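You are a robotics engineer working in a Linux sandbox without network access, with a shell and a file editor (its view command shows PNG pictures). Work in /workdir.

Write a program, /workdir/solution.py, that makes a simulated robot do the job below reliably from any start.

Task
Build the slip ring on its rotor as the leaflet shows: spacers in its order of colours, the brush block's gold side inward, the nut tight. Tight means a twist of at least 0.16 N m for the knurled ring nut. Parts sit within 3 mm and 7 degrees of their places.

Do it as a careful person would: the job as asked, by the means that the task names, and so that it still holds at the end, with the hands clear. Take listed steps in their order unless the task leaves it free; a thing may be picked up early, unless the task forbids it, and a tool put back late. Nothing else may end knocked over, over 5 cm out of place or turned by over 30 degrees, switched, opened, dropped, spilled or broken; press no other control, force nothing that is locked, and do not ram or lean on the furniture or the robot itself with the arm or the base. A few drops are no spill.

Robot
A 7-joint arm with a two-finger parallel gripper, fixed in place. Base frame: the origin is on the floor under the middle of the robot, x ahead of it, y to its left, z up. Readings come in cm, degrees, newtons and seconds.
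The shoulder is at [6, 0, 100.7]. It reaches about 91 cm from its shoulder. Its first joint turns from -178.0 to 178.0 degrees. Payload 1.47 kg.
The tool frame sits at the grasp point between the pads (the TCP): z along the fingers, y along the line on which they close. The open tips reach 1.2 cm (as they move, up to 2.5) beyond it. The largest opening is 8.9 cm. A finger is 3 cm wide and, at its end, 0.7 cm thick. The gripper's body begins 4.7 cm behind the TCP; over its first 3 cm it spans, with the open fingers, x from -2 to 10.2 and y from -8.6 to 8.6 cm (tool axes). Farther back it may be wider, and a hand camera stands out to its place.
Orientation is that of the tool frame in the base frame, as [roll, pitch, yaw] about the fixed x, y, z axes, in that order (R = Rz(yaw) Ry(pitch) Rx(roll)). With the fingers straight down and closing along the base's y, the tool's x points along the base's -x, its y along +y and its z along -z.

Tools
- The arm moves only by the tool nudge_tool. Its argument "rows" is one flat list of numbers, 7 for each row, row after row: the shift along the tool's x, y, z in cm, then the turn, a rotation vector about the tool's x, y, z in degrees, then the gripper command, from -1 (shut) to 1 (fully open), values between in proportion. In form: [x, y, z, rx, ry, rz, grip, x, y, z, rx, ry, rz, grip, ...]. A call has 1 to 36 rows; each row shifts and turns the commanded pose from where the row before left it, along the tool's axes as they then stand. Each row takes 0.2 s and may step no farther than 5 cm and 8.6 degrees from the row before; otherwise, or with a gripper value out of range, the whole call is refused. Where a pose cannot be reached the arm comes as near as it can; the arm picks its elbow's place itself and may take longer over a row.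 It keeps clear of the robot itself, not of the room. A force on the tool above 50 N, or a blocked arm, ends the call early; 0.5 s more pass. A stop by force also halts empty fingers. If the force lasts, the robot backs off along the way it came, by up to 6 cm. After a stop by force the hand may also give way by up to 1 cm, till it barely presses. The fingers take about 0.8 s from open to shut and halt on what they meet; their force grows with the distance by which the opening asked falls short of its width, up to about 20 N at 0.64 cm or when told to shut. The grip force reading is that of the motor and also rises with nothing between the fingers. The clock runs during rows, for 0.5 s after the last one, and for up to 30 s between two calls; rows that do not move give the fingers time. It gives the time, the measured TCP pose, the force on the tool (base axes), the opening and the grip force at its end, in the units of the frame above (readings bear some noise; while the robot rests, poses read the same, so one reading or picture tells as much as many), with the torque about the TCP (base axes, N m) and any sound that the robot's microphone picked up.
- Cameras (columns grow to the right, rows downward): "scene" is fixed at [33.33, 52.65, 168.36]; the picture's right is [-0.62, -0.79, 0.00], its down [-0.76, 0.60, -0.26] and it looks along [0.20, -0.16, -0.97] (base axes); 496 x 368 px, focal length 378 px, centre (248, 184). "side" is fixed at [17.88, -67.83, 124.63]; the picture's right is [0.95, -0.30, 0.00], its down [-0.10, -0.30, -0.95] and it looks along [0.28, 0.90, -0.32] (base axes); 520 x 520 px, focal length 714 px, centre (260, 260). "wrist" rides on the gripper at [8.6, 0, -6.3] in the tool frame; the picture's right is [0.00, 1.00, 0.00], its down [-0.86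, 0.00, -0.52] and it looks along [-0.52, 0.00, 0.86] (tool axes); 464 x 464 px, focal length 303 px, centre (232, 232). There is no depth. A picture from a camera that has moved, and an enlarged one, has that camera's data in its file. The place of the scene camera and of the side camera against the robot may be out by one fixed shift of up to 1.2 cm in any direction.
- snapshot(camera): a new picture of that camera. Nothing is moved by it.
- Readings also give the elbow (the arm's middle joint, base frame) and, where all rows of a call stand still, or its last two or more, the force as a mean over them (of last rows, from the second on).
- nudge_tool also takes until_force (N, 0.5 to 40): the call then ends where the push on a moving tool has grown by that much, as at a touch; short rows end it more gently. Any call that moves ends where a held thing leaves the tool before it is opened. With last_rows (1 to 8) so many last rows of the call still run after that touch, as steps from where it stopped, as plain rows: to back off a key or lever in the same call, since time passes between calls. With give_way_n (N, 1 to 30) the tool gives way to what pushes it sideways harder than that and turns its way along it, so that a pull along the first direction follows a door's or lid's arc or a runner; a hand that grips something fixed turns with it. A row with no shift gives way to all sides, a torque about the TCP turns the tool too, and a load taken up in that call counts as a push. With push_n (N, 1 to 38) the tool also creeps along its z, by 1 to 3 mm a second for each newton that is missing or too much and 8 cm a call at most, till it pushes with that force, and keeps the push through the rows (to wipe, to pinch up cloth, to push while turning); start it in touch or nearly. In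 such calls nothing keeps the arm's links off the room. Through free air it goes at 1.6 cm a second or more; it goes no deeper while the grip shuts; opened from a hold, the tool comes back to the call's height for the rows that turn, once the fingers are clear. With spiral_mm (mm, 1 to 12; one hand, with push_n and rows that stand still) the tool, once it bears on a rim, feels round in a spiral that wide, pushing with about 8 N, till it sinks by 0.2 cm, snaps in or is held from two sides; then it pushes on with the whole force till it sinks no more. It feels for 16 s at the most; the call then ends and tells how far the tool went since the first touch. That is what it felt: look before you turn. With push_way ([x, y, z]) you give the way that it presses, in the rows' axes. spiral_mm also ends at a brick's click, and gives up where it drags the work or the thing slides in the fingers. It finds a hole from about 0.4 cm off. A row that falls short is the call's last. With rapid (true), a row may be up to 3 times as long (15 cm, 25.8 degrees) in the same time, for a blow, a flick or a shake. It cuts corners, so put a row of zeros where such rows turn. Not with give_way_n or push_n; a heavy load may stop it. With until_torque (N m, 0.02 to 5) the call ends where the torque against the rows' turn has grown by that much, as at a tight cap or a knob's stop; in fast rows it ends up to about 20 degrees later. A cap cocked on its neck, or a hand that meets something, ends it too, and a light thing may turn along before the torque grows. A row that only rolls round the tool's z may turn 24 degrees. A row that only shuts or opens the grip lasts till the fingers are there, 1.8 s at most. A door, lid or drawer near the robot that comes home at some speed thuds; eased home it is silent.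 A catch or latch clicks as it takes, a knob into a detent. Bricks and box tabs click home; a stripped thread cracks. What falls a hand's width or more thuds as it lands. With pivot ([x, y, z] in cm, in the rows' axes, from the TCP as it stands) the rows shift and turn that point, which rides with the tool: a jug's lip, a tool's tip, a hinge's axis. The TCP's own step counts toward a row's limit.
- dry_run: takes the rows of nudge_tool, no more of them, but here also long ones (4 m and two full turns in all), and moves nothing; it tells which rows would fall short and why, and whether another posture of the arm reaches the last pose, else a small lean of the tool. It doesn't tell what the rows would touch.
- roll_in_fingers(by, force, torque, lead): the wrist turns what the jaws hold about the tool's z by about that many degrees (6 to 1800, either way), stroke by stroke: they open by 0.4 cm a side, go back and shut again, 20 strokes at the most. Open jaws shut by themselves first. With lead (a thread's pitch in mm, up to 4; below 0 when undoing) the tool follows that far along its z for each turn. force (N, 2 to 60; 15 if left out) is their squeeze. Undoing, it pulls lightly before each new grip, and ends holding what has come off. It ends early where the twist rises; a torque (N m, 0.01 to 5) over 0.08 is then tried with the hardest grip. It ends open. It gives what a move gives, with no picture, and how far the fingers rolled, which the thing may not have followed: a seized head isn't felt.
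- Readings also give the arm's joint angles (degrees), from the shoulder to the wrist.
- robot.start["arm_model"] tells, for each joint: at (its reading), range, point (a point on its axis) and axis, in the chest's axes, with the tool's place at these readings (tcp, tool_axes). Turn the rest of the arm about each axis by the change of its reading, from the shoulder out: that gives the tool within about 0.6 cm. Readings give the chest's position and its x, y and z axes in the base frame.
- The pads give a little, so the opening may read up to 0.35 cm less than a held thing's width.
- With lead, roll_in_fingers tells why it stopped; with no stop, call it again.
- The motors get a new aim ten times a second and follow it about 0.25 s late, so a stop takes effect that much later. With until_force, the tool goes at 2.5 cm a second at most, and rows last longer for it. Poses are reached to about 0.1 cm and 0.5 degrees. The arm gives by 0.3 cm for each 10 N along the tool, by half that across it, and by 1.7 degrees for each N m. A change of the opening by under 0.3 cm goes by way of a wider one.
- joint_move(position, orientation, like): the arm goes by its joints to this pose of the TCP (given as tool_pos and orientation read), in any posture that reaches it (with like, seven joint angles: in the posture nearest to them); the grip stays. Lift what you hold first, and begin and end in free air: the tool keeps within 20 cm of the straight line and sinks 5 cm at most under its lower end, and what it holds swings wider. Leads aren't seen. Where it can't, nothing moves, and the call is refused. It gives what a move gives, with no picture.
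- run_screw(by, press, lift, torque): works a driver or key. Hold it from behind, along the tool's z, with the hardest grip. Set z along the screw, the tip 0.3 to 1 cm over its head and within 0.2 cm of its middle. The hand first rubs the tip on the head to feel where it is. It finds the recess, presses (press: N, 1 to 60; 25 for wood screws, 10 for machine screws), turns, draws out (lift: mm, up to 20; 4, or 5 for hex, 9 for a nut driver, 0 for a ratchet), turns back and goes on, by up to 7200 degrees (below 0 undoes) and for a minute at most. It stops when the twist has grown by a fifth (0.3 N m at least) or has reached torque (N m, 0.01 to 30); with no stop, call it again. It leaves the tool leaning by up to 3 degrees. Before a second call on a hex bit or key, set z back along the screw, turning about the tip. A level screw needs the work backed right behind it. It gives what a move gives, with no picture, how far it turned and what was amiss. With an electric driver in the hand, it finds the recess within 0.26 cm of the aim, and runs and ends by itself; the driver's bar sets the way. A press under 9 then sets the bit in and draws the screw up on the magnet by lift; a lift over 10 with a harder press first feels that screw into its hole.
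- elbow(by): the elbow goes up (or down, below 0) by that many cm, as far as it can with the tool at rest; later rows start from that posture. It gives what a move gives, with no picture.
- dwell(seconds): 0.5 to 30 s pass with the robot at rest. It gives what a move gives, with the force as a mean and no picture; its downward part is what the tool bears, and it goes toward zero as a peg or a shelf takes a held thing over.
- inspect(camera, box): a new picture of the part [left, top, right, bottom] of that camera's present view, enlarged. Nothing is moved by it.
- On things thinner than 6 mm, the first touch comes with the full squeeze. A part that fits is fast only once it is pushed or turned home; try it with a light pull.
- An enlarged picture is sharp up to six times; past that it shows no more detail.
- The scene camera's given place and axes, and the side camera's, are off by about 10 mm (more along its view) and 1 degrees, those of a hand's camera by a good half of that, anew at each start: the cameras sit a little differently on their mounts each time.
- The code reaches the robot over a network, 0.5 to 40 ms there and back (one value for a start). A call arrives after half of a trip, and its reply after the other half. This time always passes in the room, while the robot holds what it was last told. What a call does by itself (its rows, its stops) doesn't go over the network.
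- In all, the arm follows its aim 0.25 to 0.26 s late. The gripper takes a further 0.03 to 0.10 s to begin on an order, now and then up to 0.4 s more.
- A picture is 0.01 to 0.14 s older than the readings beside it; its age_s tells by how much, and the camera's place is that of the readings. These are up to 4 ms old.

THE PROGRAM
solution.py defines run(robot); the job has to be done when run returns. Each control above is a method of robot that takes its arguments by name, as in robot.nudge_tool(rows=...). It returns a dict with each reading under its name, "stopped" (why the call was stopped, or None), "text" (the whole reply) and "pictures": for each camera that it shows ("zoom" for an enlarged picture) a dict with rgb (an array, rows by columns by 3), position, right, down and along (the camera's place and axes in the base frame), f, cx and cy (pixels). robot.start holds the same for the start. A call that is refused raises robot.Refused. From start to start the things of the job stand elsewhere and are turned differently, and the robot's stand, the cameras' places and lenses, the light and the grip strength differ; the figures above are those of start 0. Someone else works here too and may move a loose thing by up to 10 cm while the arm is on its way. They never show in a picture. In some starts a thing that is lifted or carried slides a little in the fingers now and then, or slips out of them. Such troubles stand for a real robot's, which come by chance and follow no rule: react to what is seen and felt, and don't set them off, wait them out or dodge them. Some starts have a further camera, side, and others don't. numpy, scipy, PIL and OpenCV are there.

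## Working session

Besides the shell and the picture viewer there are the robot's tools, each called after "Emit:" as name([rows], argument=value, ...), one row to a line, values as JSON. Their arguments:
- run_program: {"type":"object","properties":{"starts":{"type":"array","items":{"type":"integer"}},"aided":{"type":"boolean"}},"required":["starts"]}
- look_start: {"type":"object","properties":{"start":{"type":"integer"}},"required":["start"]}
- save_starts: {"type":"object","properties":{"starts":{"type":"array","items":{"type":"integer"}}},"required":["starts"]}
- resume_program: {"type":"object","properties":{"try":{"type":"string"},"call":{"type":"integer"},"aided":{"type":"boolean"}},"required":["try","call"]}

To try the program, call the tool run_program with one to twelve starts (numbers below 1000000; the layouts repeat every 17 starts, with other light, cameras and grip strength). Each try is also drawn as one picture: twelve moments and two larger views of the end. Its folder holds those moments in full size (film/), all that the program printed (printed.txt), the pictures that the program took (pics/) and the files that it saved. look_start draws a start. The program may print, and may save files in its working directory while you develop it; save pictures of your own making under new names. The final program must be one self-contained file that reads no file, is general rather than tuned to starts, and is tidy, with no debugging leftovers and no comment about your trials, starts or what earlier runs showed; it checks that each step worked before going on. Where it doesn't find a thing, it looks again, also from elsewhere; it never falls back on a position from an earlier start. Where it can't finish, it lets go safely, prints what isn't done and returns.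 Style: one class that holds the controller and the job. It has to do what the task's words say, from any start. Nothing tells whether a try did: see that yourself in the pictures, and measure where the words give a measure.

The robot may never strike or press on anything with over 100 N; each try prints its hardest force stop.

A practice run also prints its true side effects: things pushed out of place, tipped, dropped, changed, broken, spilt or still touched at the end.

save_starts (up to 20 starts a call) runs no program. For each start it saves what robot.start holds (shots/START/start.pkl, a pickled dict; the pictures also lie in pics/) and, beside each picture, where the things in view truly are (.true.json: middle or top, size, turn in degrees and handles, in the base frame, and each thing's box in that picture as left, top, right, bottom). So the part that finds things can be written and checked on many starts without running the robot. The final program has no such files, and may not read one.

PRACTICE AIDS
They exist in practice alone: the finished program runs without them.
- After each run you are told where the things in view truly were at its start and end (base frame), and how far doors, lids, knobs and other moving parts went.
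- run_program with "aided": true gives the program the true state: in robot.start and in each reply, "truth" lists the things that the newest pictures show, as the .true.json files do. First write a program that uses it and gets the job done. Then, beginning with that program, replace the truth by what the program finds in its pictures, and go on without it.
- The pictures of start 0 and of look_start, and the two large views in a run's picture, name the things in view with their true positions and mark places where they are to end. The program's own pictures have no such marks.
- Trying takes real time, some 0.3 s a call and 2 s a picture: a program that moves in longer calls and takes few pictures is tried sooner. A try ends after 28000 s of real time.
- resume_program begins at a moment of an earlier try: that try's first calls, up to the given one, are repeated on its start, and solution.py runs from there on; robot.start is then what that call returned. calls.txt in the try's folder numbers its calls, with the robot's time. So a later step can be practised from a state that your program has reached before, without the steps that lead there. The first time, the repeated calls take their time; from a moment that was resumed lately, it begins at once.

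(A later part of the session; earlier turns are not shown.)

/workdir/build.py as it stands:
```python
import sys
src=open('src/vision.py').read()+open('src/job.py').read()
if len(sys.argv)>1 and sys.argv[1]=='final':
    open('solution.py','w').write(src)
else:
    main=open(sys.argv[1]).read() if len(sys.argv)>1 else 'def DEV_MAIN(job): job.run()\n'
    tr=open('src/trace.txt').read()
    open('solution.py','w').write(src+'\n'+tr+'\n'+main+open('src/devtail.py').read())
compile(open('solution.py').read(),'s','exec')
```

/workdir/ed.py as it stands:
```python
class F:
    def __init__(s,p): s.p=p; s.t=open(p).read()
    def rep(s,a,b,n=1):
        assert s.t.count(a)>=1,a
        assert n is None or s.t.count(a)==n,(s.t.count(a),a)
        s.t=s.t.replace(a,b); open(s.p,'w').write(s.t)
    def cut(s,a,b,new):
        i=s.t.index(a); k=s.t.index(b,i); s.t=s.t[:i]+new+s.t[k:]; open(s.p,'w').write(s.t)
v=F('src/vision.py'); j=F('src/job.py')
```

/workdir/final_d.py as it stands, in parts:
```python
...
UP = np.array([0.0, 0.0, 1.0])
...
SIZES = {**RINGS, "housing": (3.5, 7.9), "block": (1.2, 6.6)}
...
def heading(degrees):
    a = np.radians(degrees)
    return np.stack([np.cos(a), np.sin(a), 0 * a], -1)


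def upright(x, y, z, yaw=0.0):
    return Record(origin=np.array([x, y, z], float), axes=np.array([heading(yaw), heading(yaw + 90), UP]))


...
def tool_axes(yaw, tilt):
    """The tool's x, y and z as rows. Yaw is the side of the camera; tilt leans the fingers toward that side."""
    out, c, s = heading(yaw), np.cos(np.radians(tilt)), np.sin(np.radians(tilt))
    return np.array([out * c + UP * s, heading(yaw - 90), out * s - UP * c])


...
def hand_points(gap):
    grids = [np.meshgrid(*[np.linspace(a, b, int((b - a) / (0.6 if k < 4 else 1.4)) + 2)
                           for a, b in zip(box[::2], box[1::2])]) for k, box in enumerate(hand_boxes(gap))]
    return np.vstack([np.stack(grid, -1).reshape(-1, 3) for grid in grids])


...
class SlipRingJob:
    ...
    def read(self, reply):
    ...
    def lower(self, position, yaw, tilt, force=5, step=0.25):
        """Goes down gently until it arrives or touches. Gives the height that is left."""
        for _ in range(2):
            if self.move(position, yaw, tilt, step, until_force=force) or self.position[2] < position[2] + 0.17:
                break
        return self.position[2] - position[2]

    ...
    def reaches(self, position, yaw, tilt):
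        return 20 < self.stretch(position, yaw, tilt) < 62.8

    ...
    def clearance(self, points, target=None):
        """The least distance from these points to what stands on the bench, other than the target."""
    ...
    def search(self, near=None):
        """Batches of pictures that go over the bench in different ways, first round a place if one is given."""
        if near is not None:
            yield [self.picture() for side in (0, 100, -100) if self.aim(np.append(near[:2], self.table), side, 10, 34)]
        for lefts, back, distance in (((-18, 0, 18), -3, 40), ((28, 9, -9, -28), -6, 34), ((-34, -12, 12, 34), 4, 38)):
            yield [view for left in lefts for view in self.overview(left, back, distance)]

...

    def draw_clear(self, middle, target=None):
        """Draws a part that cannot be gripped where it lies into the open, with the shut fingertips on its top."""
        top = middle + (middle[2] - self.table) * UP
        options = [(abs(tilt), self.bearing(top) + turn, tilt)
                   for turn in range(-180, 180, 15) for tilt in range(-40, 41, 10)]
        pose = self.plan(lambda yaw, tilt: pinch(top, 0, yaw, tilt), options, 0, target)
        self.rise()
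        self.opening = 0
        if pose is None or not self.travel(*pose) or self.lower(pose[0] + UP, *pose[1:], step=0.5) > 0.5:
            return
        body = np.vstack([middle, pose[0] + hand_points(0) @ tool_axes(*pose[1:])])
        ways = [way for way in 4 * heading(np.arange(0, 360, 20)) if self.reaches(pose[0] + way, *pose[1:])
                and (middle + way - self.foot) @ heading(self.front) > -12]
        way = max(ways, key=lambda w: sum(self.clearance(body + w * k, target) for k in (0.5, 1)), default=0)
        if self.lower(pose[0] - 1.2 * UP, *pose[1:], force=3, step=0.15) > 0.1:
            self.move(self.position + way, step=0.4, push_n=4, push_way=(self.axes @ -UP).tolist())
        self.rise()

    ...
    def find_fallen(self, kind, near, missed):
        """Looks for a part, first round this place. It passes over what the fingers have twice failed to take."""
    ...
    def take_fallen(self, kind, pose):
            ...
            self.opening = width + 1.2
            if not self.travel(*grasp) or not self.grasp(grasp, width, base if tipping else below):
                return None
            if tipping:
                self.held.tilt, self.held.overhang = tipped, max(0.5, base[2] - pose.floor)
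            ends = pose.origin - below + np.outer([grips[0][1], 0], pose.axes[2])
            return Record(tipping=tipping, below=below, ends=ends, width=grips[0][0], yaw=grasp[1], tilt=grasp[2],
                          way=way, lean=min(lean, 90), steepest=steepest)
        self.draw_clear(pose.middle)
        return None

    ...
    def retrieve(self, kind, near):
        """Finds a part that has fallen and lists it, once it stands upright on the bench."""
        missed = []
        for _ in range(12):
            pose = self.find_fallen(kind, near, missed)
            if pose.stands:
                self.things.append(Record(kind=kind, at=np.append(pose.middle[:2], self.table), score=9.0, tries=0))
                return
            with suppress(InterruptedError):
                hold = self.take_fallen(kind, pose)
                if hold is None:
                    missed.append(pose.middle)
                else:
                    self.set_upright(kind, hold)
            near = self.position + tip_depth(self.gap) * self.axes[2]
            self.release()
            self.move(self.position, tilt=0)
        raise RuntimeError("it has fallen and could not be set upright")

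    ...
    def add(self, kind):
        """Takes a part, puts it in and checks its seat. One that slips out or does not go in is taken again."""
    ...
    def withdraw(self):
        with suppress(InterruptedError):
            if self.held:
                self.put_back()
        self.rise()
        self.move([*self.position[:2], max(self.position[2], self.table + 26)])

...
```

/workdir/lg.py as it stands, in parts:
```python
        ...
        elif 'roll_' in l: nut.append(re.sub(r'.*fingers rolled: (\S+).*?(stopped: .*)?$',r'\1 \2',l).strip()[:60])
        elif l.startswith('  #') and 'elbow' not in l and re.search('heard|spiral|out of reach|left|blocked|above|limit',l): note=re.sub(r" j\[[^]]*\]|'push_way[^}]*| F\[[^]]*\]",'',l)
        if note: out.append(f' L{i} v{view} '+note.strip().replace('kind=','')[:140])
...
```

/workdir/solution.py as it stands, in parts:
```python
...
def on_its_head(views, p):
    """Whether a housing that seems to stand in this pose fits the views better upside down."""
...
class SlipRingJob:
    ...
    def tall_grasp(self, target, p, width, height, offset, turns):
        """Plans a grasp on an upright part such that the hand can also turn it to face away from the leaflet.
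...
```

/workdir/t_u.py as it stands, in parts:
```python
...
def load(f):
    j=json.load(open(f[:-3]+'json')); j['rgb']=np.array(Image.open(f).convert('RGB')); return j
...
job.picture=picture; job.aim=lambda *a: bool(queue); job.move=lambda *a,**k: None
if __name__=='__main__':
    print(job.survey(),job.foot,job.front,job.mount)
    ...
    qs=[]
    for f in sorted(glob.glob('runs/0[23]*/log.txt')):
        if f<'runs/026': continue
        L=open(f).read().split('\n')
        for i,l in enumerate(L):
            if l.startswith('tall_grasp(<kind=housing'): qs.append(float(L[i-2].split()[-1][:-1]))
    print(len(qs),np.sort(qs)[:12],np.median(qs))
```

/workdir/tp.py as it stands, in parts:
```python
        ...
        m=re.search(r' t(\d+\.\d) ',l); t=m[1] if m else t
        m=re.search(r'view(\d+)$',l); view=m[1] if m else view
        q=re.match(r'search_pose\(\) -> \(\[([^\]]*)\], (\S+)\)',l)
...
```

Emit:
run_program(starts=[601,603,606,609,612,615])

```text
start 601: the program ran to its end; ended at 1272 s after 545 calls; force stops 0; side effects: none; picture: runs/047_start601/film.png
truly, at the start (base frame, cm): ball bearing middle [48.5, 56.3, 74.5], turned -172.0 degrees; red spacer middle [27.7, 69.4, 74.4], turned -95.0 degrees; brass contact ring middle [26.2, 57.2, 74.4], turned 170.0 degrees; purple spacer middle [35.9, 60.0, 74.4], turned -104.0 degrees; brass contact ring middle [42.3, 54.5, 74.4], turned -112.0 degrees; green spacer middle [24.1, 45.4, 74.4], turned -54.0 degrees; brass contact ring middle [45.0, 34.6, 74.4], turned -144.0 degrees; blue spacer middle [15.6, 64.0, 74.4], turned 17.0 degrees; ball bearing middle [50.5, 39.9, 74.5], turned -87.0 degrees; clear housing middle [29.3, 49.4, 77.9], turned 55.0 degrees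; orange brush block middle [58.2, 30.7, 77.7], turned -7.0 degrees; end cover middle [63.1, 37.4, 74.4], turned 138.0 degrees; knurled ring nut middle [34.6, 41.4, 74.6], turned -79.0 degrees; slip ring rotor middle [41.4, 45.6, 80.4], turned -45.0 degrees; brush stand middle [58.2, 30.7, 74.9], turned -7.0 degrees; leaflet middle [60.7, 65.0, 87.3], turned -45.0 degrees
truly, at the end (base frame, cm): ball bearing middle [41.4, 45.6, 83.7], turned 148.0 degrees; red spacer middle [41.3, 45.6, 77.8], turned -112.0 degrees; brass contact ring middle [41.3, 45.6, 82.0], turned 134.0 degrees; purple spacer middle [41.3, 45.6, 79.5], turned -114.0 degrees; brass contact ring middle [41.4, 45.6, 80.3], turned -115.0 degrees; green spacer middle [41.3, 45.6, 81.1], turned 141.0 degrees; brass contact ring middle [41.4, 45.6, 78.6], turned -138.0 degrees; blue spacer middle [41.4, 45.6, 82.8], turned -60.0 degrees; ball bearing middle [41.4, 45.7, 76.9], turned -71.0 degrees; clear housing middle [41.0, 45.2, 80.3], turned -44.0 degrees; orange brush block middle [39.6, 43.8, 80.5], turned -43.0 degrees; end cover middle [41.4, 45.6, 84.7], turned 159.0 degrees; knurled ring nut middle [41.4, 45.6, 85.8], turned -54.0 degrees; slip ring rotor middle [41.4, 45.6, 80.4], turned -43.0 degrees; brush stand middle [58.2, 30.6, 74.9], turned -7.0 degrees; leaflet middle [60.7, 65.0, 87.3], turned -45.0 degrees
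upturned
The slip ring is built and its nut is tight.

start 603: the program ran to its end; ended at 1527 s after 668 calls; force stops 0; side effects: none; picture: runs/047_start603/film.png
truly, at the start (base frame, cm): ball bearing middle [30.2, 58.1, 74.5], turned -28.0 degrees; red spacer middle [49.1, 23.1, 74.4], turned 12.0 degrees; brass contact ring middle [62.6, 32.7, 74.4], turned 66.0 degrees; purple spacer middle [33.4, 36.6, 74.4], turned 124.0 degrees; brass contact ring middle [38.2, 47.4, 74.4], turned -56.0 degrees; green spacer middle [38.2, 39.6, 74.4], turned -139.0 degrees; brass contact ring middle [44.8, 51.4, 74.4], turned -162.0 degrees; blue spacer middle [43.8, 62.3, 74.4], turned -161.0 degrees; ball bearing middle [29.1, 41.8, 74.5], turned -122.0 degrees; clear housing middle [41.7, 30.8, 77.9], turned 41.0 degrees; orange brush block middle [61.2, 14.2, 77.7], turned -28.0 degrees; end cover middle [76.4, 21.4, 74.4], turned -4.0 degrees; knurled ring nut middle [58.9, 25.9, 74.6], turned -118.0 degrees; black clamp knob middle [4.6, 68.9, 83.2], turned -45.0 degrees; blue contact lid middle [4.6, 68.9, 81.7], turned -45.0 degrees; scorched cell middle [4.6, 67.0, 78.2], turned -45.0 degrees
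truly, at the end (base frame, cm): ball bearing middle [52.0, 35.0, 76.9], turned -26.0 degrees; red spacer middle [52.0, 35.0, 77.8], turned 14.0 degrees; brass contact ring middle [52.0, 35.0, 78.6], turned 75.0 degrees; purple spacer middle [51.9, 35.0, 79.5], turned 150.0 degrees; brass contact ring middle [52.0, 35.0, 80.3], turned 153.0 degrees; green spacer middle [52.0, 35.0, 81.1], turned -158.0 degrees; brass contact ring middle [52.0, 35.0, 82.0], turned -177.0 degrees; blue spacer middle [52.0, 35.0, 82.8], turned 179.0 degrees; ball bearing middle [52.0, 35.0, 83.7], turned -146.0 degrees; clear housing middle [51.6, 34.6, 80.3], turned -44.0 degrees; orange brush block middle [50.2, 33.1, 80.5], turned -43.0 degrees; end cover middle [52.0, 35.0, 84.7], turned 17.0 degrees; knurled ring nut middle [52.0, 35.0, 85.8], turned -98.0 degrees; slip ring rotor middle [52.0, 35.0, 80.4], turned -44.0 degrees; brush stand middle [61.3, 14.2, 74.9], turned -28.0 degrees; leaflet middle [71.8, 53.1, 87.3], turned -45.0 degrees
A part has slipped out of the fingers.
A part has slipped out of the fingers.
A part has slipped out of the fingers.
upturned
The slip ring is built and its nut is tight.

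start 606: the program ran to its end; ended at 1801 s after 766 calls; force stops 0; side effects: none; picture: runs/047_start606/film.png
truly, at the start (base frame, cm): ball bearing middle [69.4, 28.0, 74.5], turned 24.0 degrees; red spacer middle [39.8, 60.9, 74.4], turned -125.0 degrees; brass contact ring middle [66.1, 16.5, 74.4], turned 68.0 degrees; purple spacer middle [35.8, 38.1, 74.4], turned -115.0 degrees; brass contact ring middle [39.0, 46.6, 74.4], turned 46.0 degrees; green spacer middle [59.3, 40.9, 74.4], turned 134.0 degrees; brass contact ring middle [47.6, 45.1, 74.4], turned -82.0 degrees; blue spacer middle [33.6, 43.4, 74.4], turned 45.0 degrees; ball bearing middle [60.1, 32.7, 74.5], turned 91.0 degrees; clear housing middle [66.0, 37.9, 77.9], turned -5.0 degrees; orange brush block middle [60.5, 23.9, 77.7], turned -73.0 degrees; end cover middle [64.5, 4.3, 74.4], turned -45.0 degrees; knurled ring nut middle [52.4, 22.7, 74.6], turned 47.0 degrees; slip ring rotor middle [52.0, 35.0, 80.4], turned -45.0 degrees; brush stand middle [60.5, 23.9, 74.9], turned -73.0 degrees
truly, at the end (base frame, cm): ball bearing middle [52.0, 35.0, 83.7], turned 38.0 degrees; red spacer middle [52.0, 35.0, 77.8], turned -148.0 degrees; brass contact ring middle [52.0, 35.0, 82.0], turned 101.0 degrees; purple spacer middle [52.0, 35.0, 79.5], turned -162.0 degrees; brass contact ring middle [52.0, 35.0, 80.3], turned 15.0 degrees; green spacer middle [52.0, 35.0, 81.1], turned -6.0 degrees; brass contact ring middle [52.0, 35.0, 78.6], turned -89.0 degrees; blue spacer middle [52.0, 35.0, 82.8], turned 26.0 degrees; ball bearing middle [52.0, 35.0, 76.9], turned 131.0 degrees; clear housing middle [51.5, 34.5, 80.3], turned -46.0 degrees;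 orange brush block middle [50.0, 33.2, 80.5], turned -48.0 degrees; end cover middle [52.0, 35.0, 84.7], turned -12.0 degrees; knurled ring nut middle [52.0, 35.0, 85.8], turned 63.0 degrees; slip ring rotor middle [52.0, 35.0, 80.4], turned -45.0 degrees; brush stand middle [60.4, 23.9, 74.9], turned -73.0 degrees; leaflet middle [71.3, 54.4, 87.3], turned -45.0 degrees
A part has slipped out of the fingers.
upturned
A part has slipped out of the fingers.
The slip ring is built and its nut is tight.

start 609: the program ran to its end; ended at 1840 s after 755 calls; force stops 0; side effects: none; picture: runs/047_start609/film.png
truly, at the start (base frame, cm): ball bearing middle [54.9, -33.6, 74.5], turned 158.0 degrees; red spacer middle [15.4, -42.8, 74.4], turned 117.0 degrees; brass contact ring middle [24.0, -61.9, 74.4], turned 24.0 degrees; purple spacer middle [39.0, -34.6, 74.4], turned -32.0 degrees; brass contact ring middle [28.4, -58.4, 74.4], turned -132.0 degrees; green spacer middle [24.3, -31.0, 74.4], turned -61.0 degrees; brass contact ring middle [44.5, -39.1, 74.4], turned -7.0 degrees; blue spacer middle [47.4, -29.1, 74.4], turned -24.0 degrees; ball bearing middle [16.2, -50.8, 74.5], turned -149.0 degrees; clear housing middle [36.8, -49.3, 77.9], turned -148.0 degrees; orange brush block middle [15.6, -61.8, 77.7], turned -146.0 degrees; end cover middle [4.1, -59.5, 74.4], turned 153.0 degrees; knurled ring nut middle [6.8, -51.5, 74.6], turned 150.0 degrees; black clamp knob middle [61.9, 2.5, 83.2], turned -135.0 degrees; blue contact lid middle [61.9, 2.5, 81.7], turned -135.0 degrees; scrap tray middle [52.0, -8.8, 75.4], turned -135.0 degrees
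truly, at the end (base frame, cm): ball bearing middle [27.9, -44.9, 83.7], turned -141.0 degrees; red spacer middle [27.9, -44.9, 77.8], turned 123.0 degrees; brass contact ring middle [27.9, -44.9, 80.3], turned 95.0 degrees; purple spacer middle [27.9, -44.9, 79.5], turned -48.0 degrees; brass contact ring middle [27.9, -44.9, 78.6], turned -85.0 degrees; green spacer middle [27.9, -44.9, 81.1], turned -74.0 degrees; brass contact ring middle [28.0, -44.9, 82.0], turned -24.0 degrees; blue spacer middle [27.9, -44.9, 82.8], turned -52.0 degrees; ball bearing middle [27.9, -44.9, 76.9], turned -154.0 degrees; clear housing middle [27.5, -44.5, 80.3], turned -135.0 degrees; orange brush block middle [26.1, -43.0, 80.5], turned -135.0 degrees; end cover middle [27.9, -44.9, 84.7], turned -177.0 degrees; knurled ring nut middle [27.9, -44.9, 85.8], turned -177.0 degrees; slip ring rotor middle [27.9, -44.9, 80.4], turned -134.0 degrees; brush stand middle [15.6, -61.8, 74.9], turned -146.0 degrees; leaflet middle [49.0, -62.0, 87.3], turned -135.0 degrees
upturned
A part has slipped out of the fingers.
The slip ring is built and its nut is tight.

start 612: the program ran to its end; ended at 1658 s after 623 calls; force stops 0; side effects: none; picture: runs/047_start612/film.png
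truly, at the start (base frame, cm): ball bearing middle [48.5, 54.0, 74.5], turned -68.0 degrees; red spacer middle [56.3, 52.7, 74.4], turned -137.0 degrees; brass contact ring middle [58.9, 45.4, 74.4], turned 113.0 degrees; purple spacer middle [46.4, 30.5, 74.4], turned -125.0 degrees; brass contact ring middle [69.1, 54.3, 74.4], turned 53.0 degrees; green spacer middle [65.0, 43.3, 74.4], turned 36.0 degrees; brass contact ring middle [49.8, 39.6, 74.4], turned 134.0 degrees; blue spacer middle [44.6, 47.6, 74.4], turned 29.0 degrees; ball bearing middle [59.0, 61.8, 74.5], turned 29.0 degrees; clear housing middle [63.5, 22.8, 77.9], turned 6.0 degrees; orange brush block middle [57.1, 19.9, 77.7], turned -124.0 degrees; end cover middle [49.3, 11.5, 74.4], turned -76.0 degrees; knurled ring nut middle [50.8, 24.8, 74.6], turned 75.0 degrees; blue lead middle [54.0, -4.9, 74.2]; brush stand middle [57.1, 19.9, 74.9], turned -124.0 degrees; red lead middle [54.1, -16.0, 74.2]
truly, at the end (base frame, cm): ball bearing middle [56.5, 33.1, 76.9], turned -87.0 degrees; red spacer middle [56.5, 33.0, 77.8], turned -173.0 degrees; brass contact ring middle [56.5, 33.0, 78.6], turned 114.0 degrees; purple spacer middle [56.5, 33.0, 79.5], turned -135.0 degrees; brass contact ring middle [56.5, 33.1, 82.0], turned 44.0 degrees; green spacer middle [56.5, 33.0, 81.1], turned 34.0 degrees; brass contact ring middle [56.5, 33.1, 80.3], turned 176.0 degrees; blue spacer middle [56.5, 33.0, 82.8], turned 11.0 degrees; ball bearing middle [56.5, 33.0, 83.7], turned 13.0 degrees; clear housing middle [71.8, 39.1, 75.9], turned 167.0 degrees; orange brush block middle [57.1, 19.9, 77.7], turned -124.0 degrees; end cover middle [49.3, 11.5, 74.4], turned -76.0 degrees; knurled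 ring nut middle [50.8, 24.8, 74.6], turned 75.0 degrees; blue plug middle [66.8, -7.4, 74.6], turned -90.0 degrees; blue plug middle [66.8, -2.6, 74.6], turned -90.0 degrees; red plug middle [66.8, -13.6, 74.6], turned -90.0 degrees
A part has slipped out of the fingers.
Stopped at housing: it was not found. Not done: housing, block, cover, nut.

start 615: the program ran to its end; ended at 1192 s after 538 calls; force stops 0; side effects: none; picture: runs/047_start615/film.png
truly, at the start (base frame, cm): ball bearing middle [18.7, 53.0, 74.5], turned 135.0 degrees; red spacer middle [29.8, 55.9, 74.4], turned 64.0 degrees; brass contact ring middle [27.9, 45.4, 74.4], turned 170.0 degrees; purple spacer middle [55.0, 15.0, 74.4], turned -116.0 degrees; brass contact ring middle [36.0, 61.3, 74.4], turned -113.0 degrees; green spacer middle [54.4, 42.7, 74.4], turned 8.0 degrees; brass contact ring middle [40.9, 44.7, 74.4], turned 67.0 degrees; blue spacer middle [24.9, 36.9, 74.4], turned -138.0 degrees; ball bearing middle [41.9, 19.6, 74.5], turned 23.0 degrees; clear housing middle [59.3, 36.4, 77.9], turned 92.0 degrees; orange brush block middle [55.8, 25.5, 77.7], turned -82.0 degrees; end cover middle [37.7, 28.7, 74.4], turned 85.0 degrees; knurled ring nut middle [50.5, 11.4, 74.6], turned 67.0 degrees; slip ring rotor middle [44.9, 35.0, 80.4], turned -45.0 degrees; brush stand middle [55.8, 25.5, 74.9], turned -82.0 degrees
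truly, at the end (base frame, cm): ball bearing middle [44.9, 35.0, 83.7], turned 50.0 degrees; red spacer middle [44.9, 35.0, 77.8], turned 65.0 degrees; brass contact ring middle [44.9, 35.0, 80.3], turned 149.0 degrees; purple spacer middle [44.9, 35.0, 79.5], turned -86.0 degrees; brass contact ring middle [44.9, 35.0, 82.0], turned -146.0 degrees; green spacer middle [44.9, 35.0, 81.1], turned -50.0 degrees; brass contact ring middle [44.9, 35.0, 78.6], turned 66.0 degrees; blue spacer middle [44.9, 35.0, 82.8], turned -160.0 degrees; ball bearing middle [44.9, 35.0, 76.9], turned 32.0 degrees; clear housing middle [44.5, 34.6, 80.3], turned -45.0 degrees; orange brush block middle [43.1, 33.2, 80.5], turned -45.0 degrees; end cover middle [44.9, 35.0, 84.7], turned -71.0 degrees; knurled ring nut middle [44.9, 35.0, 85.8], turned 98.0 degrees; slip ring rotor middle [44.9, 35.0, 80.4], turned -45.0 degrees; brush stand middle [55.7, 25.5, 74.9], turned -82.0 degrees; leaflet middle [63.4, 54.4, 87.3], turned -44.0 degrees
A part has slipped out of the fingers.
A part has slipped out of the fingers.
A part has slipped out of the fingers.
A part has slipped out of the fingers.
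The slip ring is built and its nut is tight.
```

```bash
cd /workdir && cp final_d.py solution.py; python3 - <<'E'
import re,glob
for f in sorted(glob.glob('runs/047*/log.txt')):
    out=[];t=0
    for l in open(f):
        m=re.search(r' t(\d+)\.\d ',l); t=m[1] if m else t
        if l.startswith('===='): out.append(f'\n   {t} '+' '.join(l.split()[1:3]))
        elif l.startswith('find_fallen'): out.append('found z'+l.split('middle=[')[1].split(']')[0].split()[2])
        elif l.startswith('on_its'): out.append('head'+l.split()[-1])
        elif re.match(r'retrieve|put_back|draw_clear|press',l): out.append(l.split('(')[0]+f'@{t}')
        elif re.match(r'(grasp|insert).*False',l): out.append(l[:5]+'!')
    print(f[5:-8],*out)
E
```

```text
047_start601 found z77.84 found z77.31 found z77.27 found z77.81 retrieve@563 
   563 UPTURNED headTrue headTrue headTrue found z77.78 found z77.24 found z77.29 found z77.84 retrieve@894 headFalse
047_start603 
   196 SLIP brass press@235 found z74.43 retrieve@291 found z74.45 retrieve@343 
   405 SLIP green found z74.33 retrieve@437 found z77.89 found z77.37 found z77.37 found z77.84 retrieve@786 
   786 UPTURNED found z77.87 found z77.34 found z77.35 found z77.92 retrieve@1147 headFalse
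047_start606 
   196 SLIP brass press@237 found z74.4 retrieve@292 found z77.91 found z77.88 found z77.34 found z77.16 found z77.92 retrieve@732 
   732 UPTURNED found z77.8 found z77.3 found z77.24 found z77.84 retrieve@1099 headFalse 
   1222 SLIP block found z74.8 found z74.28 found z74.41 found z77.23 retrieve@1496
047_start609 found z77.96 found z77.91 found z77.37 found z77.38 found z77.97 retrieve@601 
   601 UPTURNED headTrue headTrue headTrue headTrue found z77.94 found z77.3 found z77.34 found z77.94 retrieve@932 headFalse 
   1039 SLIP block found z76.18 grasp! found z78.25 retrieve@1268 found z74.93 found z77.34 retrieve@1531
047_start612 headFalse 
   349 SLIP housing found z75.79 draw_clear@516 found z75.96 draw_clear@570 found z75.92 draw_clear@621 found z75.8 draw_clear@671 found z75.97 draw_clear@733 found z75.88 draw_clear@788
047_start615 found z74.43 retrieve@108 
   160 SLIP red press@202 found z74.31 retrieve@257 
   428 SLIP brass press@465 found z74.36 retrieve@519 headFalse 
   639 SLIP housing found z76.04 found z77.83 retrieve@806 headFalse
```

```bash
cd /workdir && L=runs/047_start612/log.txt; grep -B2 "^find_fallen" $L | grep -E "^search_pose" | cut -c1-90; a=$(grep -n "^find_fallen" $L | sed -n 2p | cut -d: -f1); sed -n "$((a-3)),$((a+11))p" $L | sed -E "s/ j\[[^]]*\]//; s/'push_way[^}]*//" | cut -c1-190; tail -3 $L | cut -c1-200; python3 - <<E
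import pickle,cv2,re,numpy as np
V=pickle.load(open('runs/047_start612/views.pkl','rb')); L=open('$L').read().split('\n')
n=[int(re.search(r'view(\d+)',L[i-3])[1]) for i,l in enumerate(L) if l.startswith('find_fallen')]
ims=[cv2.resize(cv2.imdecode(V[k].rgb,1)[...,::-1],(250,250)) for k in n]
cv2.imwrite('/tmp/m1.png',np.hstack(ims))
E
```

```text
search_pose() -> ([ 70.88  32.45  75.79  61.08  90.67 -76.05], 0.55)
search_pose() -> ([ 70.79  35.59  75.96  59.31  90.18 -75.46], 0.67)
search_pose() -> ([ 70.35  31.81  75.92  59.41  90.07 -75.51], 0.71)
search_pose() -> ([ 70.43  35.34  75.8   59.05  90.   -75.62], 0.65)
search_pose() -> ([ 71.26  38.55  75.97  54.54  90.41 -76.4 ], 0.57)
search_pose() -> ([  71.45   39.52   75.88   59.43   90.44 -112.56], 0.49)
  #286 inspect view77
search_pose() -> ([ 70.79  35.59  75.96  59.31  90.18 -75.46], 0.67)
measure(<>, [67.92 32.95 75.33]) -> ([ 70.79  35.59  75.96  59.31  90.18 -75.46], (<>, <>))
find_fallen(housing, [70.72 37.36 87.97]) -> <middle=[70.79 35.59 75.96] floor=73.83>
  #287 nudge n5  t560.0 [70.92, 35.74, 90.7] [-179.9, 20.1, -121.0] F[-0.2, -0.2, 0.8] gap0.02
  #288 nudge n18 {'until_force': 5} t564.1 [70.89, 35.67, 81.69] [-179.8, 20.1, -121.0] F[-0.3, -0.4, 0.5] gap0.02
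lower([70.91 35.78 81.98], -121.21) -> -0.29
  #289 nudge n13 {'until_force': 3} t566.5 [71.0, 35.92, 80.96] [-180.0, 19.8, -121.4] F[-0.5, -0.4, 1.0] gap0.02 stopped in row 9: the force on the tool changed by as much as was asked; the
lower([70.91 35.78 79.78], -121.21) -> 1.18
  #290 nudge n11 {'push_n': 4, } t569.2 [70.25, 32.14, 80.95] [-179.9, 20.1, -121.3] F[1.3, 0.7, 3.5] gap0.02
  #291 nudge n5  t570.9 [70.49, 31.97, 90.17] [179.9, 19.6, -121.4] F[0.0, 0.3, 0.1] gap0.02
draw_clear([70.79 35.59 75.96]) -> None
  #292 nudge n1  t572.0 [70.48, 31.98, 90.18] [179.9, 19.6, -121.4] F[-0.02, 0.08, -0.1] gap2.99
  #293 nudge n3  t573.1 [68.26, 30.79, 90.19] [-180.0, 0.5, -121.7] F[-0.5, -0.6, -0.2] gap2.99
  #294 nudge n22  t578.2 [71.37, 33.1, 98.24] [-179.8, -19.6, 26.9] F[-0.2, 0.0, 0.2] gap8.88
END foot [56.55 33.   73.83] front 0.19557980284791412 leaflet namespace(origin=array([74.06, 32.9 , 73.83]), axes=array([[ 1., -0., -0.],
       [ 0.,  1.,  0.],
       [ 0.,  0.,  1.]])) mount [-0.27  0.06 -2.02  0.01 -0.19 -0.16] real 1112 cpu 323
```

View /tmp/m1.png

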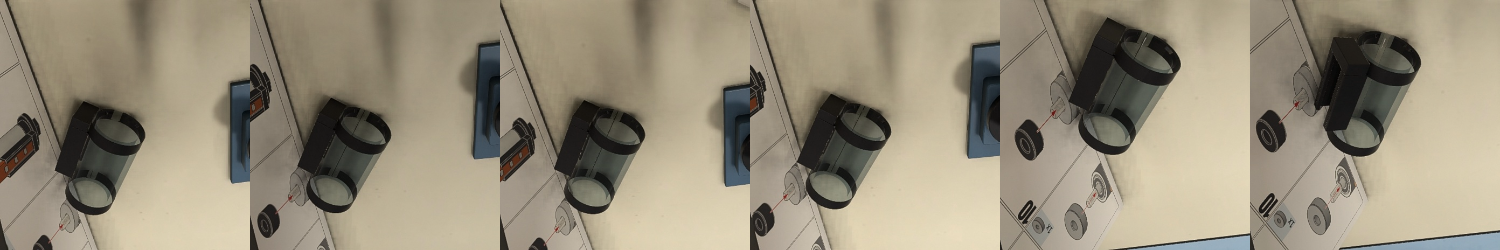

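```bash
cd /workdir && grep "^NEW" runs/047_start612/log.txt | cut -c1-520; python3 - <<'E'
from ed import *
j.cut('''        body = np.vstack([middle, pose[0] + hand_points(0)''','''        if self.lower(pose[0] - 1.2 * UP''','''        hand = pose[0] + hand_points(0) @ tool_axes(*pose[1:])

        def room(points, way):
            return [self.clearance(points + share * way, target) for share in (0.5, 1)]

        ways = [way for way in 4 * heading(np.arange(0, 360, 20)) if self.reaches(pose[0] + way, *pose[1:])
                and (middle + way - self.foot) @ heading(self.front) > -12 and min(room(hand, way)) > 0.15]
        way = max(ways, key=lambda way: sum(room(middle[None], way)) + min(*room(hand, way), 1.5), default=0)
''')
open('d_res4.py','w').write('''
def DEV_MAIN(job):
    job.robot.start=dict(job.robot.start,pictures=job.robot.snapshot(camera='wrist')['pictures'])
    vars(job).update(foot=np.array([56.55,33,73.83]),table=73.83,front=0.2,leaflet=upright(74.06,32.9,73.83,0),mount=np.array([-0.27,0.06,-2.02,0.01,-0.19,-0.16]),stack=10.3,opening=3.0,
        done=['bearing','red','brass','purple','brass','green','brass','blue','bearing'],
        things=[Record(kind=k,at=np.array([x,y,73.83]),score=3,tries=0) for k,x,y in (('block',57.1,19.9),('cover',49.3,11.5),('nut',50.8,24.8))])
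    job.retrieve('housing', job.position)
    job.add('housing')
    job.withdraw()
''')
E
python3 build.py d_res4.py; grep -n -A3 "^draw_clear" runs/047_start612/log.txt | head -4 | cut -c1-60
```

```text
NEW green [65.13 43.49] 7.3; purple [46.4  30.49] 7.2; brass [58.98 45.55] 6.8; block [57.31 19.75] 6.2; brass [49.82 39.73] 6.0; blue [44.62 47.78] 5.5; red [56.35 52.9 ] 5.5; nut [50.85 24.8 ] 5.1; housing [63.75 23.42] 4.6; brass [69.32 54.61] 4.5; bearing [48.44 54.17] 4.0; bearing [59.02 62.18] 3.0; cover [49.41 11.34] 2.6; block [74.01 18.33] 1.3; block [72.93 20.51] 0.5
NEW nut [68.52 36.38] 0.6
NEW brass [ 77.25 -10.35] 0.6
494:draw_clear([70.88 32.45 75.79]) -> None
495-  #273 nudge n1  t517.7 [70.26, 36.66, 90.26] [179.9, 20
496-  #274 nudge n3  t519.0 [66.52, 34.41, 90.21] [-179.6, 0
497-  #275 nudge n23  t524.1 [71.12, 37.65, 98.34] [-179.6, 
```

```bash
cd /workdir && python3 - <<'E'
from ed import *
j.rep('''        """Finds a part that has fallen and lists it, once it stands upright on the bench."""
''','''        """Finds a part that has fallen and lists it, once it stands upright on the bench.

        Faint sightings right beside it are dropped, since its own edges can pass for a ring.
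        """
''')
j.rep('''            pose = self.find_fallen(kind, near, missed)
''','''            pose = self.find_fallen(kind, near, missed)
            self.things = [thing for thing in self.things
                           if thing.score > 0.7 or np.linalg.norm(thing.at - pose.middle) > SIZES[kind][1]]
''')
F('d_res4.py').rep("    job.retrieve(","    job.things.append(Record(kind='nut',at=np.array([68.52,36.38,73.83]),score=0.6,tries=0))\n    job.retrieve(")
E
python3 build.py d_res4.py
```

```text
(no output)
```

Emit:
resume_program(try="047_start612", call=274)

```text
start 612: the program ran to its end; ended at 1482 s after 278 calls; force stops 0; side effects: none; picture: runs/048_start612/film.png
truly, at the start (base frame, cm): ball bearing middle [48.5, 54.0, 74.5], turned -68.0 degrees; red spacer middle [56.3, 52.7, 74.4], turned -137.0 degrees; brass contact ring middle [58.9, 45.4, 74.4], turned 113.0 degrees; purple spacer middle [46.4, 30.5, 74.4], turned -125.0 degrees; brass contact ring middle [69.1, 54.3, 74.4], turned 53.0 degrees; green spacer middle [65.0, 43.3, 74.4], turned 36.0 degrees; brass contact ring middle [49.8, 39.6, 74.4], turned 134.0 degrees; blue spacer middle [44.6, 47.6, 74.4], turned 29.0 degrees; ball bearing middle [59.0, 61.8, 74.5], turned 29.0 degrees; clear housing middle [63.5, 22.8, 77.9], turned 6.0 degrees; orange brush block middle [57.1, 19.9, 77.7], turned -124.0 degrees; end cover middle [49.3, 11.5, 74.4], turned -76.0 degrees; knurled ring nut middle [50.8, 24.8, 74.6], turned 75.0 degrees; blue lead middle [54.0, -4.9, 74.2]; brush stand middle [57.1, 19.9, 74.9], turned -124.0 degrees; red lead middle [54.1, -16.0, 74.2]
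truly, at the end (base frame, cm): ball bearing middle [56.5, 33.1, 76.9], turned -87.0 degrees; red spacer middle [56.5, 33.0, 77.8], turned -173.0 degrees; brass contact ring middle [56.5, 33.0, 78.6], turned 114.0 degrees; purple spacer middle [56.5, 33.0, 79.5], turned -135.0 degrees; brass contact ring middle [56.5, 33.1, 82.0], turned 44.0 degrees; green spacer middle [56.5, 33.0, 81.1], turned 34.0 degrees; brass contact ring middle [56.5, 33.1, 80.3], turned 176.0 degrees; blue spacer middle [56.5, 33.0, 82.8], turned 11.0 degrees; ball bearing middle [56.5, 33.0, 83.7], turned 13.0 degrees; clear housing middle [71.3, 33.8, 75.9], turned 158.0 degrees; orange brush block middle [57.1, 19.9, 77.7], turned -124.0 degrees; end cover middle [49.3, 11.5, 74.4], turned -76.0 degrees; knurled ring nut middle [50.8, 24.8, 74.6], turned 75.0 degrees; scrap tray middle [48.0, 75.5, 75.4], turned -90.0 degrees; battery case middle [47.0, 90.5, 79.0], turned -90.0 degrees; slip ring rotor middle [56.5, 33.0, 80.4], turned -90.0 degrees
File "solution.py", line 1611, in find_fallen
    raise RuntimeError("it was not found")
RuntimeError: it was not found
```

```bash
cd /workdir && grep -E "HELD|spiral|^insert|^put_back|^set_down|^find_fallen|^grasp|on_its|draw_clear|Error|^add|^retrieve|heard|blocked|^NEW" runs/048_start612/log.txt | sed -E "s/ j\[[^]]*\]//; s/'push_way[^}]*//" | cut -c1-130; python3 build.py final; cp solution.py final_e.py; md5sum solution.py; awk 'length>120' solution.py | wc -l
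```

```text
find_fallen(housing, [66.5  34.4  90.21]) -> <middle=[70.77 35.64 76.1 ] floor=73.83>
draw_clear([70.77 35.64 76.1 ]) -> None
find_fallen(housing, [67.6  37.94 88.03]) -> <middle=[70.81 35.02 75.94] floor=73.83>
draw_clear([70.81 35.02 75.94]) -> None
NEW block [ 56.06 -10.63] 0.5
NEW block [73.73 18.32] 0.7
NEW brass [ 77.28 -10.21] 0.6
    raise RuntimeError("it was not found")
RuntimeError: it was not found
abf94bca20413947ccecd058704d7c0f  solution.py
0
```

```bash
cd /workdir && L=runs/048_start612/log.txt; grep -B6 "^draw_clear" $L | grep -E "force': 3|push_n" | sed -E "s/ j\[[^]]*\]//; s/'push_way[^}]*//" | cut -c1-150; python3 - <<E
import pickle,cv2,re,numpy as np
V=pickle.load(open('runs/048_start612/views.pkl','rb')); L=open('$L').read().split('\n'); n=[]; far=0
for i,l in enumerate(L):
    m=re.match(r'measure\(<>, \[([^\]]*)\]',l)
    if m:
        at=np.array(m[1].split(),float); k=int([re.search(r'view(\d+)',x)[1] for x in L[:i] if 'view' in x][-1])
        if np.hypot(*(at[:2]-[71,35]))<8: print(at[:2],L[i-1][16:],k); n.append(k)
        else: far+=1
print(far)
ims=[cv2.resize(cv2.imdecode(V[k].rgb,1)[...,::-1],(250,250)) for k in n[:6]]
cv2.imwrite('/tmp/m1.png',np.hstack(ims))
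E
```

```text
  #14 nudge n16 {'until_force': 3} t563.7 [70.85, 36.0, 80.96] [-179.9, 20.0, -121.4] F[0.2, 0.6, 0.1] gap0.0 stopped in row 13: the force on the tool
  #15 nudge n11 {'push_n': 4, } t566.4 [67.13, 37.44, 80.22] [-179.9, 20.0, -121.3] F[0.2, 0.7, 0.4] gap0.0
  #31 nudge n16 {'until_force': 3} t616.0 [70.92, 35.11, 80.94] [179.7, 20.0, -121.6] F[0.6, 1.2, 0.3] gap0.03 stopped in row 10: the force on the too
  #32 nudge n11 {'push_n': 4, } t618.7 [67.05, 36.51, 80.11] [-179.9, 20.3, -121.5] F[0.7, -0.4, 0.4] gap0.03
[68.16 33.11]  ([ 70.77  35.64  76.1   59.61  90.27 -75.81], 0.59) 4
[68.32 32.24]  ([ 70.81  35.02  75.94  62.1   90.28 -75.49], 0.70) 9
[70.22 37.8 ]  ([ 70.87  33.92  75.95  67.64  90.04 -76.16], 0.68) 14
[68.58 30.81]  ([ 70.83  33.89  75.99  67.63  90.09 -75.49], 0.68) 16
[67.93 31.67]  ([ 70.85  34.03  75.94  67.78  90.11 -75.63], 0.65) 62
29
```

View /tmp/m1.png

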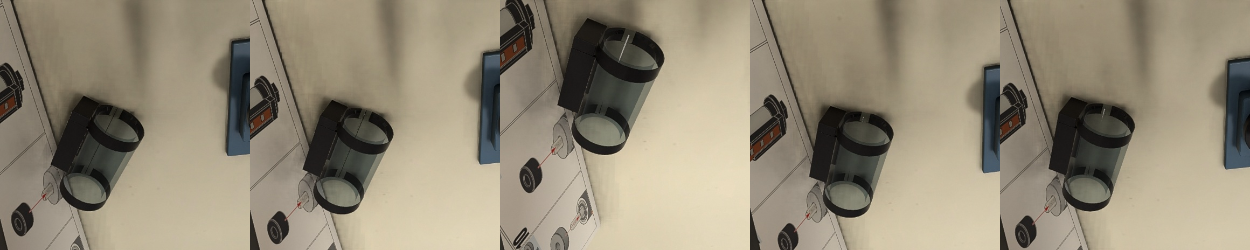

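```bash
cd /workdir && python3 - <<'E'
from ed import *
j.rep('''    def draw_clear(self, middle, target=None):
        """Draws a part that cannot be gripped where it lies into the open, with the shut fingertips on its top."""
''','''    def draw_clear(self, middle, target=None, lengthwise=None):
        """Draws a part that cannot be gripped where it lies into the open, with the shut fingertips on its top.

        One that would roll from under them is drawn roughly in the direction lengthwise, or against it.
        """
''')
j.rep('''        ways = [way for way in 4 * heading(np.arange(0, 360, 20)) if self.reaches''','''        angles = np.arange(0, 360, 20) if lengthwise is None else lengthwise + np.array([-20, 0, 20, 160, 180, 200])
        ways = [way for way in 4 * heading(angles) if self.reaches''')
j.rep('''        self.draw_clear(pose.middle)
''','''        self.draw_clear(pose.middle, lengthwise=way if kind == "housing" else None)
''')
E
python3 build.py d_res4.py
```

```text
(no output)
```

Emit:
resume_program(try="047_start612", call=274)

```text
start 612: the program ran to its end; ended at 799 s after 105 calls; force stops 0; side effects: none; picture: runs/049_start612/film.png
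truly, at the start (base frame, cm): ball bearing middle [48.5, 54.0, 74.5], turned -68.0 degrees; red spacer middle [56.3, 52.7, 74.4], turned -137.0 degrees; brass contact ring middle [58.9, 45.4, 74.4], turned 113.0 degrees; purple spacer middle [46.4, 30.5, 74.4], turned -125.0 degrees; brass contact ring middle [69.1, 54.3, 74.4], turned 53.0 degrees; green spacer middle [65.0, 43.3, 74.4], turned 36.0 degrees; brass contact ring middle [49.8, 39.6, 74.4], turned 134.0 degrees; blue spacer middle [44.6, 47.6, 74.4], turned 29.0 degrees; ball bearing middle [59.0, 61.8, 74.5], turned 29.0 degrees; clear housing middle [63.5, 22.8, 77.9], turned 6.0 degrees; orange brush block middle [57.1, 19.9, 77.7], turned -124.0 degrees; end cover middle [49.3, 11.5, 74.4], turned -76.0 degrees; knurled ring nut middle [50.8, 24.8, 74.6], turned 75.0 degrees; blue lead middle [54.0, -4.9, 74.2]; brush stand middle [57.1, 19.9, 74.9], turned -124.0 degrees; red lead middle [54.1, -16.0, 74.2]
truly, at the end (base frame, cm): ball bearing middle [56.5, 33.0, 76.9], turned -87.0 degrees; red spacer middle [56.5, 33.0, 77.8], turned -173.0 degrees; brass contact ring middle [56.5, 33.0, 78.6], turned 114.0 degrees; purple spacer middle [56.5, 33.0, 79.5], turned -135.0 degrees; brass contact ring middle [56.5, 33.0, 82.0], turned 44.0 degrees; green spacer middle [56.5, 33.0, 81.1], turned 34.0 degrees; brass contact ring middle [56.5, 33.0, 80.3], turned 175.0 degrees; blue spacer middle [56.5, 33.0, 82.8], turned 11.0 degrees; ball bearing middle [56.5, 33.0, 83.7], turned 14.0 degrees; clear housing middle [56.0, 33.0, 80.3], turned -90.0 degrees; orange brush block middle [57.1, 19.9, 77.7], turned -124.0 degrees; end cover middle [49.3, 11.5, 74.4], turned -76.0 degrees; knurled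 ring nut middle [50.8, 24.8, 74.6], turned 75.0 degrees; slip ring rotor middle [56.5, 33.0, 80.4], turned -90.0 degrees; brush stand middle [57.1, 19.9, 74.9], turned -124.0 degrees; leaflet middle [83.9, 33.0, 87.3], turned -90.0 degrees
```

```bash
cd /workdir && grep -E "HELD|spiral|^insert|^put_back|^set_down|^find_fallen|^grasp|on_its|draw_clear|Error|^add|^retrieve|heard|blocked|^NEW" runs/049_start612/log.txt | sed -E "s/ j\[[^]]*\]//; s/'push_way[^}]*//" | cut -c1-130; python3 build.py final; cp solution.py final_e.py; md5sum solution.py; awk 'length>120' solution.py | wc -l
```

```text
find_fallen(housing, [66.5  34.4  90.21]) -> <middle=[70.76 35.63 76.03] floor=73.83>
draw_clear([70.76 35.63 76.03]) -> None
NEW block [73.31 20.02] 0.5
find_fallen(housing, [68.24 33.93 87.75]) -> <middle=[68.18 32.79 76.09] floor=73.83>
grasp(([69.51 35.07 77.27], 59.56, 20), 4.20) -> True
set_down([65.62 12.03 73.83], 51.41) -> True
NEW brass [ 77.96 -14.91] 0.6
find_fallen(housing, [65.59 11.94 74.96]) -> <middle=[63.15  8.78 75.85] floor=73.83>
grasp(([65.74 12.15 77.08], 58.05, -20), 4.20) -> True
set_down([65.32 11.47 73.83], 10.94) -> True
NEW housing [65.02 11.55] 1.7
find_fallen(housing, [66.36 11.73 81.71]) -> <middle=[65.1  11.45 77.83] floor=73.83>
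retrieve(housing, [66.5  34.4  90.21]) -> None
on_its_head() -> False
grasp(([65.12 11.32 80.98], 296.29, 0), 4.20) -> True
HELD housing True [0.07 0.04 6.98] moved [-0.08  0.04  0.  ] tilt -0.3 (+0.0) spin +0.9 looks 1 q 0.72
insert([56.55 33.   84.13], 1.50) -> True
add(housing) -> None
ef2adb4a5b1b6c4f1439f4a68ec94808  solution.py
0
```

```bash
cd /workdir && cat > t_o.py <<'E'
import pickle,glob,re,numpy as np,os
from multiprocessing import Pool
exec(open('solution.py').read())
def one(f):
    L=open(f).read().split('\n'); pk=f.replace('log.txt','views.pkl'); out=[]
    if not os.path.exists(pk): return []
    V=pickle.load(open(pk,'rb'))
    for i,l in enumerate(L):
        if l.startswith('tall_grasp(<kind=housing'):
            ns=[int(m[1]) for x in L[:i] for m in [re.search(r'view(\d+)$',x)] if m][-2:]; vs=[Record(**vars(V[n])) for n in ns]
            for v in vs: v.rgb=cv2.imdecode(v.rgb,1).astype(np.float32); v.hidden=cv2.imdecode(v.hidden,0)
            p=np.array(re.search(r'>, \[([^\]]*)\]',l)[1].split(),float); r=[]; sp=search_pose
            globals()['search_pose']=lambda *a,**k:(r.append(sp(*a,**k)),r[-1])[1]
            on_its_head(vs,p); globals()['search_pose']=sp; out.append(r[0][1]-r[1][1])
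    return out
if __name__=='__main__':
    R=sum(Pool(4).map(one,[f for f in sorted(glob.glob('runs/0[23]*/log.txt')) if f>='runs/026']),[]); print(len(R),np.sort(R)[:8].round(2),np.median(R).round(2))
E
timeout 500 python3 t_o.py
```

```text
71 [0.12 0.12 0.12 0.15 0.15 0.15 0.16 0.16] 0.2
```

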